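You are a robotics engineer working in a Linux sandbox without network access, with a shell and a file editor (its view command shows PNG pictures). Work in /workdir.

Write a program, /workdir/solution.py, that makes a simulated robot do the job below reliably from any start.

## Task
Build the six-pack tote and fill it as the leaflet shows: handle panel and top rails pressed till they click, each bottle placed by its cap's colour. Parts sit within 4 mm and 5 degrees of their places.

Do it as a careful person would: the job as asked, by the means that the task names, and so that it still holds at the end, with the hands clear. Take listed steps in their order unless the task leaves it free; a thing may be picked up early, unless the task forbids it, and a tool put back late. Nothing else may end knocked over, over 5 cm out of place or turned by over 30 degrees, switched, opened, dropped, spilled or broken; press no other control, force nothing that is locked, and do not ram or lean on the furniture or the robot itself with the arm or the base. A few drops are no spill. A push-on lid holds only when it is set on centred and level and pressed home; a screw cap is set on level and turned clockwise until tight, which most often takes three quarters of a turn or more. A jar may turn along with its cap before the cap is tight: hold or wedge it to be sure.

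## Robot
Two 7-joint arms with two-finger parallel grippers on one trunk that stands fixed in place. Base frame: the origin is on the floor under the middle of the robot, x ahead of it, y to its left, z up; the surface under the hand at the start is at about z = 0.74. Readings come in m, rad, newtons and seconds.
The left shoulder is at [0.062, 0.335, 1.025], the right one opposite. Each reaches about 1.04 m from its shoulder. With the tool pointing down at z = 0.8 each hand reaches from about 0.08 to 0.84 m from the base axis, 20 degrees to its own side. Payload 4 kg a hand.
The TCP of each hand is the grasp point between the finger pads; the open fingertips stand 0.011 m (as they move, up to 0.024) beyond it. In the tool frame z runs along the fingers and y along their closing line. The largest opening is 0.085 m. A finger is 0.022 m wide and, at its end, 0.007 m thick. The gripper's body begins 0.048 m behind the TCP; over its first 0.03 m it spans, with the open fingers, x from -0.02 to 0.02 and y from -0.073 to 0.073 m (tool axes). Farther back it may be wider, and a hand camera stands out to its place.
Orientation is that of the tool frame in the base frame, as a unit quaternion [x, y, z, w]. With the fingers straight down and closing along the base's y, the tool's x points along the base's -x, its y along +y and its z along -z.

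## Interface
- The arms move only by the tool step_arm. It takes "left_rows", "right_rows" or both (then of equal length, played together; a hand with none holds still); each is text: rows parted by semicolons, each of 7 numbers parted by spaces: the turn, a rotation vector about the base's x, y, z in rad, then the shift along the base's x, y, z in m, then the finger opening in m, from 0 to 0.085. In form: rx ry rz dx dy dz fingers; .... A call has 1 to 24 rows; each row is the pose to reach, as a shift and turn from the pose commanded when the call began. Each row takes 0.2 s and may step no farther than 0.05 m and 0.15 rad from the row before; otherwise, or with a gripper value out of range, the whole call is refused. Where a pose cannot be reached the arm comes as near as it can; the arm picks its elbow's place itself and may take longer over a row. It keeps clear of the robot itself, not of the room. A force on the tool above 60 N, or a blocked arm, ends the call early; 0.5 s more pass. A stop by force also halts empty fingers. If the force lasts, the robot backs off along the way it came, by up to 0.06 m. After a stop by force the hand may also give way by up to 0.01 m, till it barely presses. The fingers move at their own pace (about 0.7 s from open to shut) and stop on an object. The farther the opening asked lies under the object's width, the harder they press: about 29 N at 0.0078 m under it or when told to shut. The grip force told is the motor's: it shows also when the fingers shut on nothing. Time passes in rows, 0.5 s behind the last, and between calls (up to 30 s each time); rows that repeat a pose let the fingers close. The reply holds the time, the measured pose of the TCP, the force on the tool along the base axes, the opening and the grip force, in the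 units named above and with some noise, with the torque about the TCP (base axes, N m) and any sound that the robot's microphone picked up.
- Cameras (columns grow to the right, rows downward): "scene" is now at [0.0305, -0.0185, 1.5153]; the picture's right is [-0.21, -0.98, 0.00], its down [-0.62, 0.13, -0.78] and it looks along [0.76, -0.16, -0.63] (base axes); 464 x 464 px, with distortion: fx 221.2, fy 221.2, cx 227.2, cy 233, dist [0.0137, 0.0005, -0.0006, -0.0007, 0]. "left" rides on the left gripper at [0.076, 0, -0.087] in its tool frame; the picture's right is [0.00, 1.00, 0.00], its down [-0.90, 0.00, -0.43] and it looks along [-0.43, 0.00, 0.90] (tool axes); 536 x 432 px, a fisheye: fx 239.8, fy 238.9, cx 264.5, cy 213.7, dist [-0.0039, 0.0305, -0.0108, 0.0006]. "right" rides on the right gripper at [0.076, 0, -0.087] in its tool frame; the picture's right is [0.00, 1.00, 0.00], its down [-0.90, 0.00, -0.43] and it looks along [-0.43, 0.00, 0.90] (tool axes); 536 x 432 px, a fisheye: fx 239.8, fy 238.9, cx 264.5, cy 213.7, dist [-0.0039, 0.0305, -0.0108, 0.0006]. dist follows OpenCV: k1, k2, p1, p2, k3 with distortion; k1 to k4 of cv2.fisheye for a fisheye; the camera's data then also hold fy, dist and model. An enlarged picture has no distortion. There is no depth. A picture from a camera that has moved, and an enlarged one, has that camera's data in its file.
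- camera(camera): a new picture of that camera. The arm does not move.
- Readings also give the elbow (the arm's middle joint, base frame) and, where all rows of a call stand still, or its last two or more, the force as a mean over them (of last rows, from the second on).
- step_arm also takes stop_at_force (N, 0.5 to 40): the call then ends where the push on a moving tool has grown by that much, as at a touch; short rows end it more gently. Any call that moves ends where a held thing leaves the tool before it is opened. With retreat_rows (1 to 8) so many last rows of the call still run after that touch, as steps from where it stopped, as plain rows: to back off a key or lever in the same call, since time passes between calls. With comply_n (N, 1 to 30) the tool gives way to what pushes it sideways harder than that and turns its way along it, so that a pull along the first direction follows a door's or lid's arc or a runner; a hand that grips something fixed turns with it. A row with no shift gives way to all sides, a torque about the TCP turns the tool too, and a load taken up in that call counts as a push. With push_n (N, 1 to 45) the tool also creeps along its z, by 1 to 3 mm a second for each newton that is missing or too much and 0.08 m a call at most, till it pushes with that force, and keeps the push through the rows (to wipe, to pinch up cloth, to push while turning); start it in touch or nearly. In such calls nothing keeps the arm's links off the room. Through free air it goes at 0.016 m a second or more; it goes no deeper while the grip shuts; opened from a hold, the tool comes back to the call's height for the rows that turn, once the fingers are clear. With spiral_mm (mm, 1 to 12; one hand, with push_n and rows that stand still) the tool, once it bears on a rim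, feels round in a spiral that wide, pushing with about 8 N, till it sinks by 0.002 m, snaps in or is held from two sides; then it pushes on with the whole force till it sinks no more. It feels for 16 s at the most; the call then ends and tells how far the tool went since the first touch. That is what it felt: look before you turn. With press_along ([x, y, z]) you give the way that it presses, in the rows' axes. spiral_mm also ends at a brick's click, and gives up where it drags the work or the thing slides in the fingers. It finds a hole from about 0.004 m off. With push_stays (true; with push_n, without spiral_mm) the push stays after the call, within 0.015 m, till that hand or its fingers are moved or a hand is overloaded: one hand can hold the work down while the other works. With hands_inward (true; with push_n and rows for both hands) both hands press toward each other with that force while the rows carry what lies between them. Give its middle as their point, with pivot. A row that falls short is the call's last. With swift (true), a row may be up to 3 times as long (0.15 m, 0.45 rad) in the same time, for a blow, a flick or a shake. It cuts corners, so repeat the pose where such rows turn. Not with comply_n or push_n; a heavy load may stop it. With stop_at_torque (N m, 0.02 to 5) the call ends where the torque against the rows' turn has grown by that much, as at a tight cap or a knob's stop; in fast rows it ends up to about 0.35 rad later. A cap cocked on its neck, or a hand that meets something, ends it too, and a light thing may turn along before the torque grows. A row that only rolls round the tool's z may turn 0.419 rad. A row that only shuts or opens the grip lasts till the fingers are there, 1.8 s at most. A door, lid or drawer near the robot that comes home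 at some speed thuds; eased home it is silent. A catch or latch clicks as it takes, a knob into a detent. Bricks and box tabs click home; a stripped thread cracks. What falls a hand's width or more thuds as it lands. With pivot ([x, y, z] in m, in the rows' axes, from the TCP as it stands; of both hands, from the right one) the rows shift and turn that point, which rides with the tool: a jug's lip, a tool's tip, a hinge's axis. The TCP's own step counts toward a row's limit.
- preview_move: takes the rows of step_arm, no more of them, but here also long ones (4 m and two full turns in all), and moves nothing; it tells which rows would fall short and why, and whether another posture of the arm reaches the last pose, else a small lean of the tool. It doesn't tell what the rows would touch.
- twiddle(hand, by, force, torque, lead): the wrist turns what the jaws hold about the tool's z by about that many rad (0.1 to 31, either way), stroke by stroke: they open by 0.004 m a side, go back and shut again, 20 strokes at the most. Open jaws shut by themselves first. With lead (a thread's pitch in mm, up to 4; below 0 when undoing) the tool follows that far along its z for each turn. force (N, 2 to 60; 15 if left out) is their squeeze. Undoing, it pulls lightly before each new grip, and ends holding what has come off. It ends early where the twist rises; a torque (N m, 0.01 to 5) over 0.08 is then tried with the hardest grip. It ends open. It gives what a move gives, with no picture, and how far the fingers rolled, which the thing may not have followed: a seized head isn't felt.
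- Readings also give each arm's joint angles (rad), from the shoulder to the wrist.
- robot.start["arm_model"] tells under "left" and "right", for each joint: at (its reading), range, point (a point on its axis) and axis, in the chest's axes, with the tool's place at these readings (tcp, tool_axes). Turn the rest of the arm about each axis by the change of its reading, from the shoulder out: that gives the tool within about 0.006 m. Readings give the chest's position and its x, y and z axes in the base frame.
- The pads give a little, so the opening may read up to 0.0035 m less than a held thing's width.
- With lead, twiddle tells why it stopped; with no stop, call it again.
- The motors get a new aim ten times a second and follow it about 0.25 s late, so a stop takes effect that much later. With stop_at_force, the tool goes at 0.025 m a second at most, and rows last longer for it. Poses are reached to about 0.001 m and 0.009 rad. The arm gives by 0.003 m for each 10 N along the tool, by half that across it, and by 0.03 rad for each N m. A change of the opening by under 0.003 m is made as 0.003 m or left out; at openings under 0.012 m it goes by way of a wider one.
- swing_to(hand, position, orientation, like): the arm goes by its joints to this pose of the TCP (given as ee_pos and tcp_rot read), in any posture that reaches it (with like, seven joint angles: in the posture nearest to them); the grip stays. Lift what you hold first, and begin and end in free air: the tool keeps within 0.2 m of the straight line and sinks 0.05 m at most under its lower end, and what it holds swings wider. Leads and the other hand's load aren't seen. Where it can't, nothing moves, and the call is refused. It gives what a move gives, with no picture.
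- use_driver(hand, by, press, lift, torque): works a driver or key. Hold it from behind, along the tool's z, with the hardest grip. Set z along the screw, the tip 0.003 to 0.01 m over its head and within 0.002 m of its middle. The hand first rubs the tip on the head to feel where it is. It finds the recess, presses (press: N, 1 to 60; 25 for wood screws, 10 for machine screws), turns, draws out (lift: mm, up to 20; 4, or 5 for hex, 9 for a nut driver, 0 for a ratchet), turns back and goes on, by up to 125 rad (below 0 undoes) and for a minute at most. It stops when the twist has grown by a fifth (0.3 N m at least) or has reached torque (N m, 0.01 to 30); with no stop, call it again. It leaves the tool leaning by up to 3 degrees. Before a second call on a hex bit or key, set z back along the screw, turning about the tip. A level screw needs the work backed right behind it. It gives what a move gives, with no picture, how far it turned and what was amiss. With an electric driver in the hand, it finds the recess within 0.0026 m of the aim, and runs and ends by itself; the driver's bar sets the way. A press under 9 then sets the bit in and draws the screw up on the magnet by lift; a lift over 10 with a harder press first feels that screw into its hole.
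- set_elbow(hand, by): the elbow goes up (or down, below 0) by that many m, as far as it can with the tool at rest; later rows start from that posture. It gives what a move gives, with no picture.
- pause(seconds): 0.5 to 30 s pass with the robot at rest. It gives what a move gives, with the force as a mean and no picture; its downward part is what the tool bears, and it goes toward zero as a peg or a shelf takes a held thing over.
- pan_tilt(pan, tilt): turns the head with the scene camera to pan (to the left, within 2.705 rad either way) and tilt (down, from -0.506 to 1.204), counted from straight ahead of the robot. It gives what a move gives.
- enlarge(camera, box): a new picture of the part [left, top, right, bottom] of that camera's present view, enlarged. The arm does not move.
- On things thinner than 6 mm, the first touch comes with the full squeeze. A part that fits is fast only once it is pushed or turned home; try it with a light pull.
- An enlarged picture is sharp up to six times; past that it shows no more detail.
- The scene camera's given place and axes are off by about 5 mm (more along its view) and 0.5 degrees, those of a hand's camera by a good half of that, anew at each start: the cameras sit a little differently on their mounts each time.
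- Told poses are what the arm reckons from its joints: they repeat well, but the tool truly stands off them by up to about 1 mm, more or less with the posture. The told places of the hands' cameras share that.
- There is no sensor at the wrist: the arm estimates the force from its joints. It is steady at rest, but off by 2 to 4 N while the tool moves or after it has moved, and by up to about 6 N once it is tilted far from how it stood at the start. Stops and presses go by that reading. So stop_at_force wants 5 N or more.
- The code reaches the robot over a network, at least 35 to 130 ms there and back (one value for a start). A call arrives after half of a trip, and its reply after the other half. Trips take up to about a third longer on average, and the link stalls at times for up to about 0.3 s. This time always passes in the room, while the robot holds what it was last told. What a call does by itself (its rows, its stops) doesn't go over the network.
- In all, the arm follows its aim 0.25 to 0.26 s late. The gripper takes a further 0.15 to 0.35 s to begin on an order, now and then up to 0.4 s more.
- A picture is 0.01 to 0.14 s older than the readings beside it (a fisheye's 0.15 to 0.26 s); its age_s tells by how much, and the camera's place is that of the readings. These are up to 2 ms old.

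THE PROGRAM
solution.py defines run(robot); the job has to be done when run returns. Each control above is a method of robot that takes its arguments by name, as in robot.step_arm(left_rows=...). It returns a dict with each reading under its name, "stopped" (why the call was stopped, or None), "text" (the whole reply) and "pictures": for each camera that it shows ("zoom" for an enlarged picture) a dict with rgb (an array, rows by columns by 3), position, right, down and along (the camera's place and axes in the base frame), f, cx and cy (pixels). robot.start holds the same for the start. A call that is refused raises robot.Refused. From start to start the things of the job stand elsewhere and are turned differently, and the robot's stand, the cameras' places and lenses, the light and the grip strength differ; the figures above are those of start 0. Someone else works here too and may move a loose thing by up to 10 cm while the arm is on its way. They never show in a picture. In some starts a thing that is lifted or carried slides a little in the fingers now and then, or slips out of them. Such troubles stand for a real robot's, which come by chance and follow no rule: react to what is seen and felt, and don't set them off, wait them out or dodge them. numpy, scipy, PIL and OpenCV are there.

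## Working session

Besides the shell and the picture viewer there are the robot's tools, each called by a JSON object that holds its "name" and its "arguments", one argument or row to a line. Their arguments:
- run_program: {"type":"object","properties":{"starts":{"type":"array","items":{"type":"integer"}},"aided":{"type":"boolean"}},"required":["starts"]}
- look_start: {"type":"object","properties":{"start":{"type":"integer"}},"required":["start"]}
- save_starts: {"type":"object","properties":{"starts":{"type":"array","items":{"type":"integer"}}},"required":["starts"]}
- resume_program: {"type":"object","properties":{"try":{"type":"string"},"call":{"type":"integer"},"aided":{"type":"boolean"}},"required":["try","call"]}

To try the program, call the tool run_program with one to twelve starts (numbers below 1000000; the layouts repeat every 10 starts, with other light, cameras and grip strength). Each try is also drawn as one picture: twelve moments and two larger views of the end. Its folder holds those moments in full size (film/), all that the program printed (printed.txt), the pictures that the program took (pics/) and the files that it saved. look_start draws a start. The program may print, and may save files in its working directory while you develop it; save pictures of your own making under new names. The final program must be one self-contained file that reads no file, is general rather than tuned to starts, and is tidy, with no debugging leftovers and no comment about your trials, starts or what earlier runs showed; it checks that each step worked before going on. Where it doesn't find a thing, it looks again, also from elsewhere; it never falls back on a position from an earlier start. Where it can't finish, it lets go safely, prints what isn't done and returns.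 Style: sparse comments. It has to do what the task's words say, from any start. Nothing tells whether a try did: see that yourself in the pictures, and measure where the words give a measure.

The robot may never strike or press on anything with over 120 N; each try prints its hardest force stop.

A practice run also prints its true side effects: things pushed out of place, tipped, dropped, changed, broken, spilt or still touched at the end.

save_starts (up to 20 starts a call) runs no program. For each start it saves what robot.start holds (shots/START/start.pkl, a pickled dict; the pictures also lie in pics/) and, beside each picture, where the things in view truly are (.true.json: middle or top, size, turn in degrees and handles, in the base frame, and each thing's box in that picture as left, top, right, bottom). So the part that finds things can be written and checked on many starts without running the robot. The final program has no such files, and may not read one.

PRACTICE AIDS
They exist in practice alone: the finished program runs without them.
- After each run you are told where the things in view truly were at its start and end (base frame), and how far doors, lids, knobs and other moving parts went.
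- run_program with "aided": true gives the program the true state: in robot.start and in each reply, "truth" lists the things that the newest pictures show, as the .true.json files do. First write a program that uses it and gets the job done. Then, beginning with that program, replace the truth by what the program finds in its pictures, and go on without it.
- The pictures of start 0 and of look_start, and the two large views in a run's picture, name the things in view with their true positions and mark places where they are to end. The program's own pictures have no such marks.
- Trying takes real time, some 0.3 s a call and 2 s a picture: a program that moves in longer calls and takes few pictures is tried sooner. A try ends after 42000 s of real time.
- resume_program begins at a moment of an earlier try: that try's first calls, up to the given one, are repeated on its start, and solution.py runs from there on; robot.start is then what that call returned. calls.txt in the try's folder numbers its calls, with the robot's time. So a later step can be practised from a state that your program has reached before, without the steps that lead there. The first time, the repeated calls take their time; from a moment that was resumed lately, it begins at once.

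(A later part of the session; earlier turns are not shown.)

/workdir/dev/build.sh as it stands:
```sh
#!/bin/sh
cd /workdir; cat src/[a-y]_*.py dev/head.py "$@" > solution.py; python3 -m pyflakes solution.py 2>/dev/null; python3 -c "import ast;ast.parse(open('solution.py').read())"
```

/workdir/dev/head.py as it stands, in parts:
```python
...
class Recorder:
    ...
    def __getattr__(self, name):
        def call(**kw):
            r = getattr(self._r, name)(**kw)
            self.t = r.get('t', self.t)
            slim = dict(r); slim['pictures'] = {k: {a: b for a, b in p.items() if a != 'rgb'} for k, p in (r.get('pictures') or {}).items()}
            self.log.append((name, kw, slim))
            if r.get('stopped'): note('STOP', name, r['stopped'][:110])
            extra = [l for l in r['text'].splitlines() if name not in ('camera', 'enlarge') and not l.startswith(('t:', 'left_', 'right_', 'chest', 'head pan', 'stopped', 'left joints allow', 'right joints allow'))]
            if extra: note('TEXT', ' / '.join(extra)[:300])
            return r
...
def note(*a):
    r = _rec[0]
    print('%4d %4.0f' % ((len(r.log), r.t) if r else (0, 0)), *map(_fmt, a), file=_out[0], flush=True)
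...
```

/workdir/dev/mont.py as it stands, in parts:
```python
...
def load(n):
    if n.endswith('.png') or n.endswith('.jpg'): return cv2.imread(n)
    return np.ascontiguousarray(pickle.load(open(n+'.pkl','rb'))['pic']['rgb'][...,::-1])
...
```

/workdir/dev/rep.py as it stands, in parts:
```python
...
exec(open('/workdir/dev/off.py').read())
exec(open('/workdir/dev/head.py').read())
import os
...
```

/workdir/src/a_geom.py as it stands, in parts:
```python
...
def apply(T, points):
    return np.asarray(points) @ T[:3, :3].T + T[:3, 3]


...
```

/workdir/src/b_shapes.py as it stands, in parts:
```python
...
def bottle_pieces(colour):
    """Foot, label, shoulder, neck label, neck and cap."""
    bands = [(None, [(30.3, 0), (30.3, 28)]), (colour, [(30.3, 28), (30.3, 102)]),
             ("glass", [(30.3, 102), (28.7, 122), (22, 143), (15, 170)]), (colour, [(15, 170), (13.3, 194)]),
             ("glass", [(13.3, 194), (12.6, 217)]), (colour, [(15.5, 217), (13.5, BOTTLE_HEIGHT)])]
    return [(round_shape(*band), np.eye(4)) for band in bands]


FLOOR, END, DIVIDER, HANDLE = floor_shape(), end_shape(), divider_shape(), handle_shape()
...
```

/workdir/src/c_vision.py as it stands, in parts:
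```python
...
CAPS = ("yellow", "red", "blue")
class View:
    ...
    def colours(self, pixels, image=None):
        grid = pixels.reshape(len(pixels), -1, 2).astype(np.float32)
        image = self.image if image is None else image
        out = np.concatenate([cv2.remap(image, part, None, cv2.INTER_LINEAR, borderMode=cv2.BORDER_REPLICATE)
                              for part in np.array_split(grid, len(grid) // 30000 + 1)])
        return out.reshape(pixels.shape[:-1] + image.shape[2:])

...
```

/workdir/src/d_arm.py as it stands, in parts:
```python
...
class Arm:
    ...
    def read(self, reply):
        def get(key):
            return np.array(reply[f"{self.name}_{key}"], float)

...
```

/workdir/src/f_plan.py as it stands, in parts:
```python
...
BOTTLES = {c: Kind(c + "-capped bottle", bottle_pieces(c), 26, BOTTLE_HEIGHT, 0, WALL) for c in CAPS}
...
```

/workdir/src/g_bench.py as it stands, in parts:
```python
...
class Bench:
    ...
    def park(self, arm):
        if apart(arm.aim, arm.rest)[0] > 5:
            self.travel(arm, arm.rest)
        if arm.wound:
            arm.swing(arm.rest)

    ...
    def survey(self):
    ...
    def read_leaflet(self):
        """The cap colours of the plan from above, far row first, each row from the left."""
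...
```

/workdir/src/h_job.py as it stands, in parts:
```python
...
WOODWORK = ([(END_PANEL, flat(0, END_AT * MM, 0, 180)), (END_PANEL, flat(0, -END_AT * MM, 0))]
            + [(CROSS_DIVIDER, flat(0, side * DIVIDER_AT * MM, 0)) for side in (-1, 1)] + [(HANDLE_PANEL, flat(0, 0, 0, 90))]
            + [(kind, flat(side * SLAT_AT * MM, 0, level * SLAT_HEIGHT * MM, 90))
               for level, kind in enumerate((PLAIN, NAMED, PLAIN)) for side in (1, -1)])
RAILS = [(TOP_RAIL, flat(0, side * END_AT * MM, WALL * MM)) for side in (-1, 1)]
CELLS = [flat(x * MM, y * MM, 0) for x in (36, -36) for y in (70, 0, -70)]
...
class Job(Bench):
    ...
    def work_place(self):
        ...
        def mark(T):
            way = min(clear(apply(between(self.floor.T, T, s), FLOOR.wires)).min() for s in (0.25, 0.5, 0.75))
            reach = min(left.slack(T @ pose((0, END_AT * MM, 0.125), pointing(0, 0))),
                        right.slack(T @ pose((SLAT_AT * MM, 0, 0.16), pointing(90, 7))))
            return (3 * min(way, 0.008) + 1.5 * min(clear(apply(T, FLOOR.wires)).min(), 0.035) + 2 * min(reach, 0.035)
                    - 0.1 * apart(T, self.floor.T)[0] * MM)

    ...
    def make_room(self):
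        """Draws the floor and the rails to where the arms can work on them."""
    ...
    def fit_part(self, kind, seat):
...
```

View /tmp/c.png

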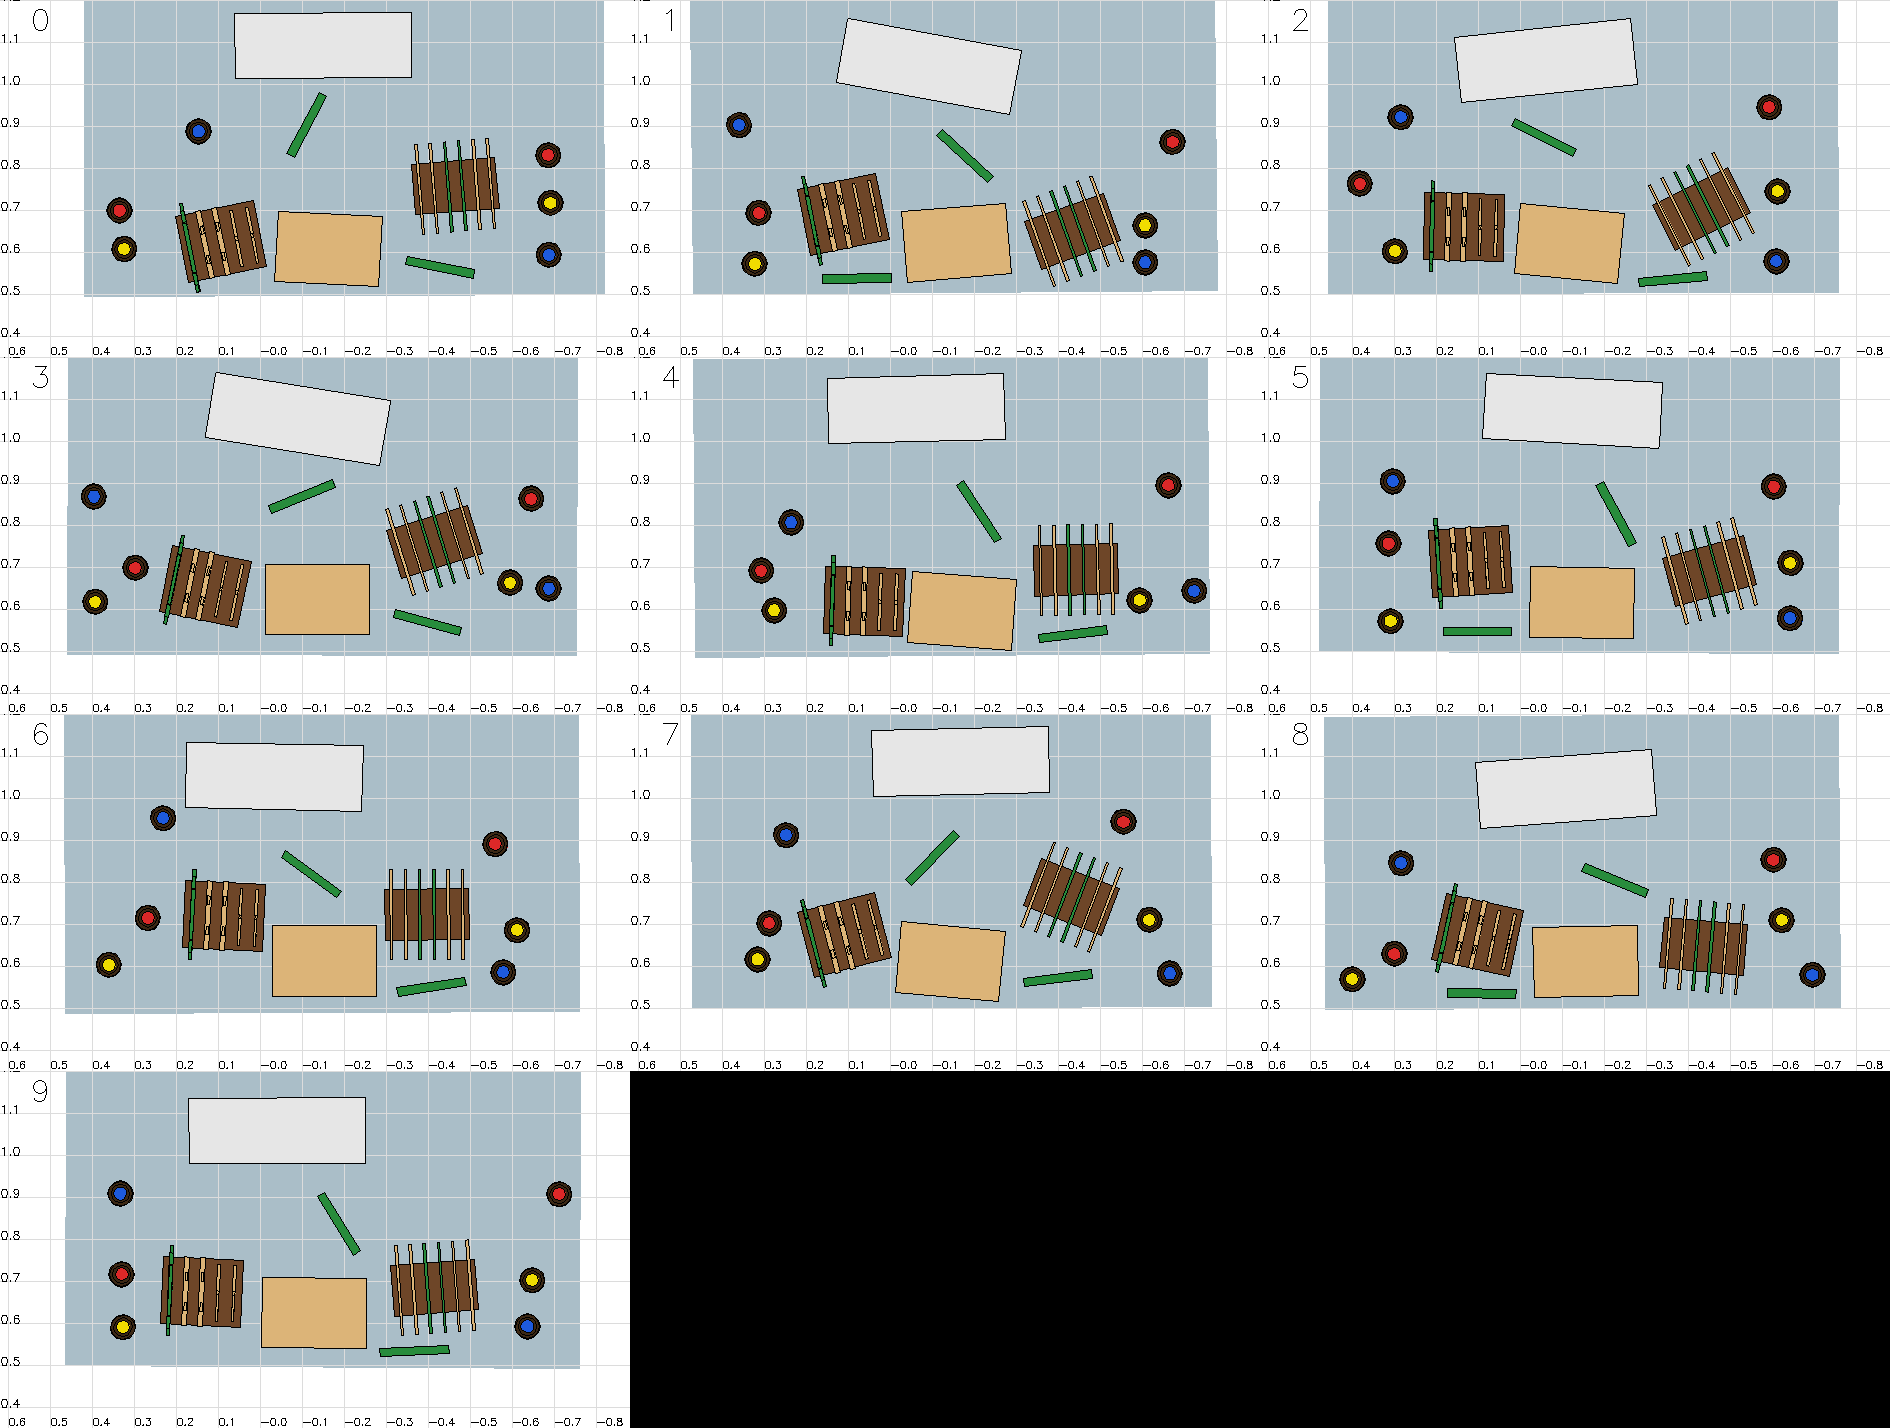

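```bash
cd /workdir && cat >> dev/head.py <<'E'
def _named():
    out = {}
    for k, v in globals().items():
        if isinstance(v, (Shape, Kind, type)) or k in ('LEAFLET', 'LEAFLET_FOOT'): out[k] = v
    for c in CAPS:
        out['B' + c] = BOTTLES[c]; out['P' + c] = bottle_pieces(c)
    return out
def save_state(job, tag):
    ids = {id(v): k for k, v in _named().items() if not isinstance(v, type) or v.__module__ == Job.__module__}; ids[id(job.robot)] = 'robot'
    class P(_pk.Pickler):
        def persistent_id(self, o): return ids.get(id(o))
    for v in job.eyes.lens.values(): v.image = None; v.picture = {k: x for k, x in v.picture.items() if k != 'rgb'}
    P(open('state_%s.pkl' % tag, 'wb')).dump(job); note('STATE', tag)
def load_state(path, robot):
    names = dict(_named(), robot=robot)
    class U(_pk.Unpickler):
        def persistent_load(self, k): return names[k]
    return U(open(path, 'rb')).load()
E
python3 - <<'E'
s=open('/workdir/dev/head.py').read()
s=s.replace("if extra: note","extra = [l for l in extra if name != 'set_elbow']\n            if extra: note")
open('/workdir/dev/head.py','w').write(s)
s=open('/workdir/src/h_job.py').read()
s=s.replace("1.5 * min(clear(apply(T, FLOOR.wires)).min(), 0.035) + 2 * min(reach, 0.035)","3 * min(clear(apply(T, FLOOR.wires)).min(), 0.028) + 2 * min(reach, 0.035)")
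open('/workdir/src/h_job.py','w').write(s)
E
cat > dev/m1.py <<'E'
RESUME, LAST = None, 99
def main(robot):
    if RESUME:
        job = load_state(RESUME, robot)
    else:
        job = Job(robot); job.survey(); job.colours = job.read_leaflet(); job.done = -1; save_state(job, 's')
    if job.done < 0:
        job.make_room(); job.done = 0; save_state(job, 0)
    steps = WOODWORK + RAILS + [(BOTTLES[job.colours[i]], CELLS[i]) for i in (1, 0, 2, 4, 3, 5)]
    for kind, seat in steps[job.done:LAST]:
        job.fit_part(kind, seat); job.done += 1; save_state(job, job.done)
    for a in job.arms.values(): job.park(a)
E
dev/build.sh dev/m1.py
```

```text
(no output)
```

{"name": "run_program", "arguments": {
  "starts": [1,3]
}}

```text
start 1: the program ran to its end; ended at 218 s after 135 calls; force stops 0; side effects: none; picture: runs/012_start1/film.png
truly, at the start (base frame, m): tote floor middle [0.719, -0.164, 0.748], turned -85.0 degrees; end panel middle [0.69, 0.112, 0.806], turned -78.0 degrees; cross divider middle [0.705, 0.038, 0.787], turned 12.0 degrees; end panel middle [0.682, 0.149, 0.806], turned -78.0 degrees; cross divider middle [0.697, 0.075, 0.787], turned 12.0 degrees; plain slat middle [0.622, -0.354, 0.762], turned 20.0 degrees; plain slat middle [0.634, -0.386, 0.762], turned 20.0 degrees; name slat middle [0.646, -0.418, 0.762], turned 20.0 degrees; name slat middle [0.657, -0.45, 0.762], turned 20.0 degrees; plain slat middle [0.669, -0.482, 0.762], turned 20.0 degrees; plain slat middle [0.681, -0.514, 0.762], turned 20.0 degrees; yellow-capped bottle middle [0.569, 0.32, 0.853], turned -101.0 degrees; red-capped bottle middle [0.689, 0.312, 0.853], turned -66.0 degrees; blue-capped bottle middle [0.895, 0.358, 0.853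], turned 170.0 degrees; yellow-capped bottle middle [0.664, -0.604, 0.853], turned 84.0 degrees; red-capped bottle middle [0.862, -0.667, 0.853], turned 110.0 degrees
truly, at the end (base frame, m): tote floor middle [0.714, -0.163, 0.748], turned -86.0 degrees; end panel middle [0.69, 0.112, 0.806], turned -78.0 degrees; cross divider middle [0.705, 0.038, 0.787], turned 12.0 degrees; end panel middle [0.682, 0.149, 0.806], turned -78.0 degrees; cross divider middle [0.697, 0.075, 0.787], turned 12.0 degrees; plain slat middle [0.622, -0.354, 0.762], turned 20.0 degrees; plain slat middle [0.634, -0.386, 0.762], turned 20.0 degrees; name slat middle [0.646, -0.418, 0.762], turned 20.0 degrees; name slat middle [0.657, -0.45, 0.762], turned 20.0 degrees; plain slat middle [0.669, -0.482, 0.762], turned 20.0 degrees; plain slat middle [0.681, -0.514, 0.762], turned 20.0 degrees; yellow-capped bottle middle [0.569, 0.32, 0.853], turned -101.0 degrees; red-capped bottle middle [0.689, 0.312, 0.853], turned -66.0 degrees; blue-capped bottle middle [0.895, 0.358, 0.853], turned 170.0 degrees; yellow-capped bottle middle [0.664, -0.604, 0.853], turned 84.0 degrees; red-capped bottle middle [0.862, -0.667, 0.853], turned 110.0 degrees
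    ~~~~~~~~~~~~^^^^^^^^^^^^
  File "solution.py", line 1622, in fit_part
    raise Trouble(f"no {kind.name} can be brought to its place")
<run_path>.Trouble: no end panel can be brought to its place

start 3: the program ran to its end; ended at 243 s after 185 calls; force stops 0; side effects: tote end is still touched; picture: runs/012_start3/film.png
truly, at the start (base frame, m): tote floor middle [0.72, -0.15, 0.748], turned -90.0 degrees; end panel middle [0.656, 0.132, 0.806], turned -102.0 degrees; cross divider middle [0.641, 0.058, 0.787], turned -12.0 degrees; end panel middle [0.664, 0.17, 0.806], turned -102.0 degrees; cross divider middle [0.648, 0.095, 0.787], turned -12.0 degrees; plain slat middle [0.736, -0.332, 0.762], turned 17.0 degrees; plain slat middle [0.747, -0.365, 0.762], turned 17.0 degrees; name slat middle [0.757, -0.397, 0.762], turned 17.0 degrees; name slat middle [0.767, -0.429, 0.762], turned 17.0 degrees; plain slat middle [0.777, -0.462, 0.762], turned 17.0 degrees; plain slat middle [0.787, -0.494, 0.762], turned 17.0 degrees; yellow-capped bottle middle [0.615, 0.392, 0.853], turned -91.0 degrees; red-capped bottle middle [0.695, 0.297, 0.853], turned -102.0 degrees; blue-capped bottle middle [0.864, 0.395, 0.853], turned 6.0 degrees; yellow-capped bottle middle [0.663, -0.592, 0.853], turned 15.0 degrees; red-capped bottle middle [0.862, -0.641, 0.853], turned -166.0 degrees
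truly, at the end (base frame, m): tote floor middle [0.676, -0.145, 0.748], turned -91.0 degrees; end panel middle [0.628, -0.036, 0.815], turned 89.0 degrees; cross divider middle [0.641, 0.058, 0.787], turned -12.0 degrees; end panel middle [0.663, 0.169, 0.806], turned -102.0 degrees; cross divider middle [0.648, 0.095, 0.787], turned -12.0 degrees; plain slat middle [0.736, -0.332, 0.762], turned 17.0 degrees; plain slat middle [0.747, -0.365, 0.762], turned 17.0 degrees; name slat middle [0.757, -0.397, 0.762], turned 17.0 degrees; name slat middle [0.767, -0.429, 0.762], turned 17.0 degrees; plain slat middle [0.777, -0.462, 0.762], turned 17.0 degrees; plain slat middle [0.787, -0.494, 0.762], turned 17.0 degrees; yellow-capped bottle middle [0.615, 0.392, 0.853], turned -91.0 degrees; red-capped bottle middle [0.695, 0.297, 0.853], turned -102.0 degrees; yellow-capped bottle middle [0.663, -0.592, 0.853], turned 15.0 degrees; red-capped bottle middle [0.862, -0.641, 0.853], turned -166.0 degrees; blue-capped bottle middle [0.65, -0.684, 0.853], turned -84.0 degrees

    self.insert(arm, seat)
    ~~~~~~~~~~~^^^^^^^^^^^
  File "solution.py", line 1597, in insert
    raise Trouble(f"the {kind.name} does not go in")
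<run_path>.Trouble: the end panel does not go in
```

```bash
cd /workdir; ls; ls runs | tail -30; wc -l src/*.py dev/*.py
```

```text
dev
pics
runs
shots
solution.py
src
start0
005_start1
006_start7
007_start10
007_start11
007_start12
007_start13
007_start14
007_start15
007_start16
007_start17
007_start18
007_start19
008_start24
008_start27
009_start24
009_start27
010_start24
010_start27
011_start0
011_start1
011_start2
011_start3
011_start4
011_start5
011_start6
011_start7
011_start8
011_start9
012_start1
012_start3
   102 src/a_geom.py
   240 src/b_shapes.py
   313 src/c_vision.py
   140 src/d_arm.py
    62 src/e_eyes.py
   175 src/f_plan.py
   195 src/g_bench.py
   411 src/h_job.py
    43 dev/base0.py
    32 dev/ex1.py
    51 dev/ex2.py
    85 dev/ex3.py
    28 dev/ex4.py
    23 dev/ex5.py
    20 dev/ex6.py
     4 dev/ex7.py
    52 dev/head.py
    25 dev/kin0.py
    12 dev/m1.py
    23 dev/meas.py
    15 dev/mont.py
    32 dev/off.py
     9 dev/q.py
    34 dev/rep.py
    26 dev/top.py
  2152 total
```

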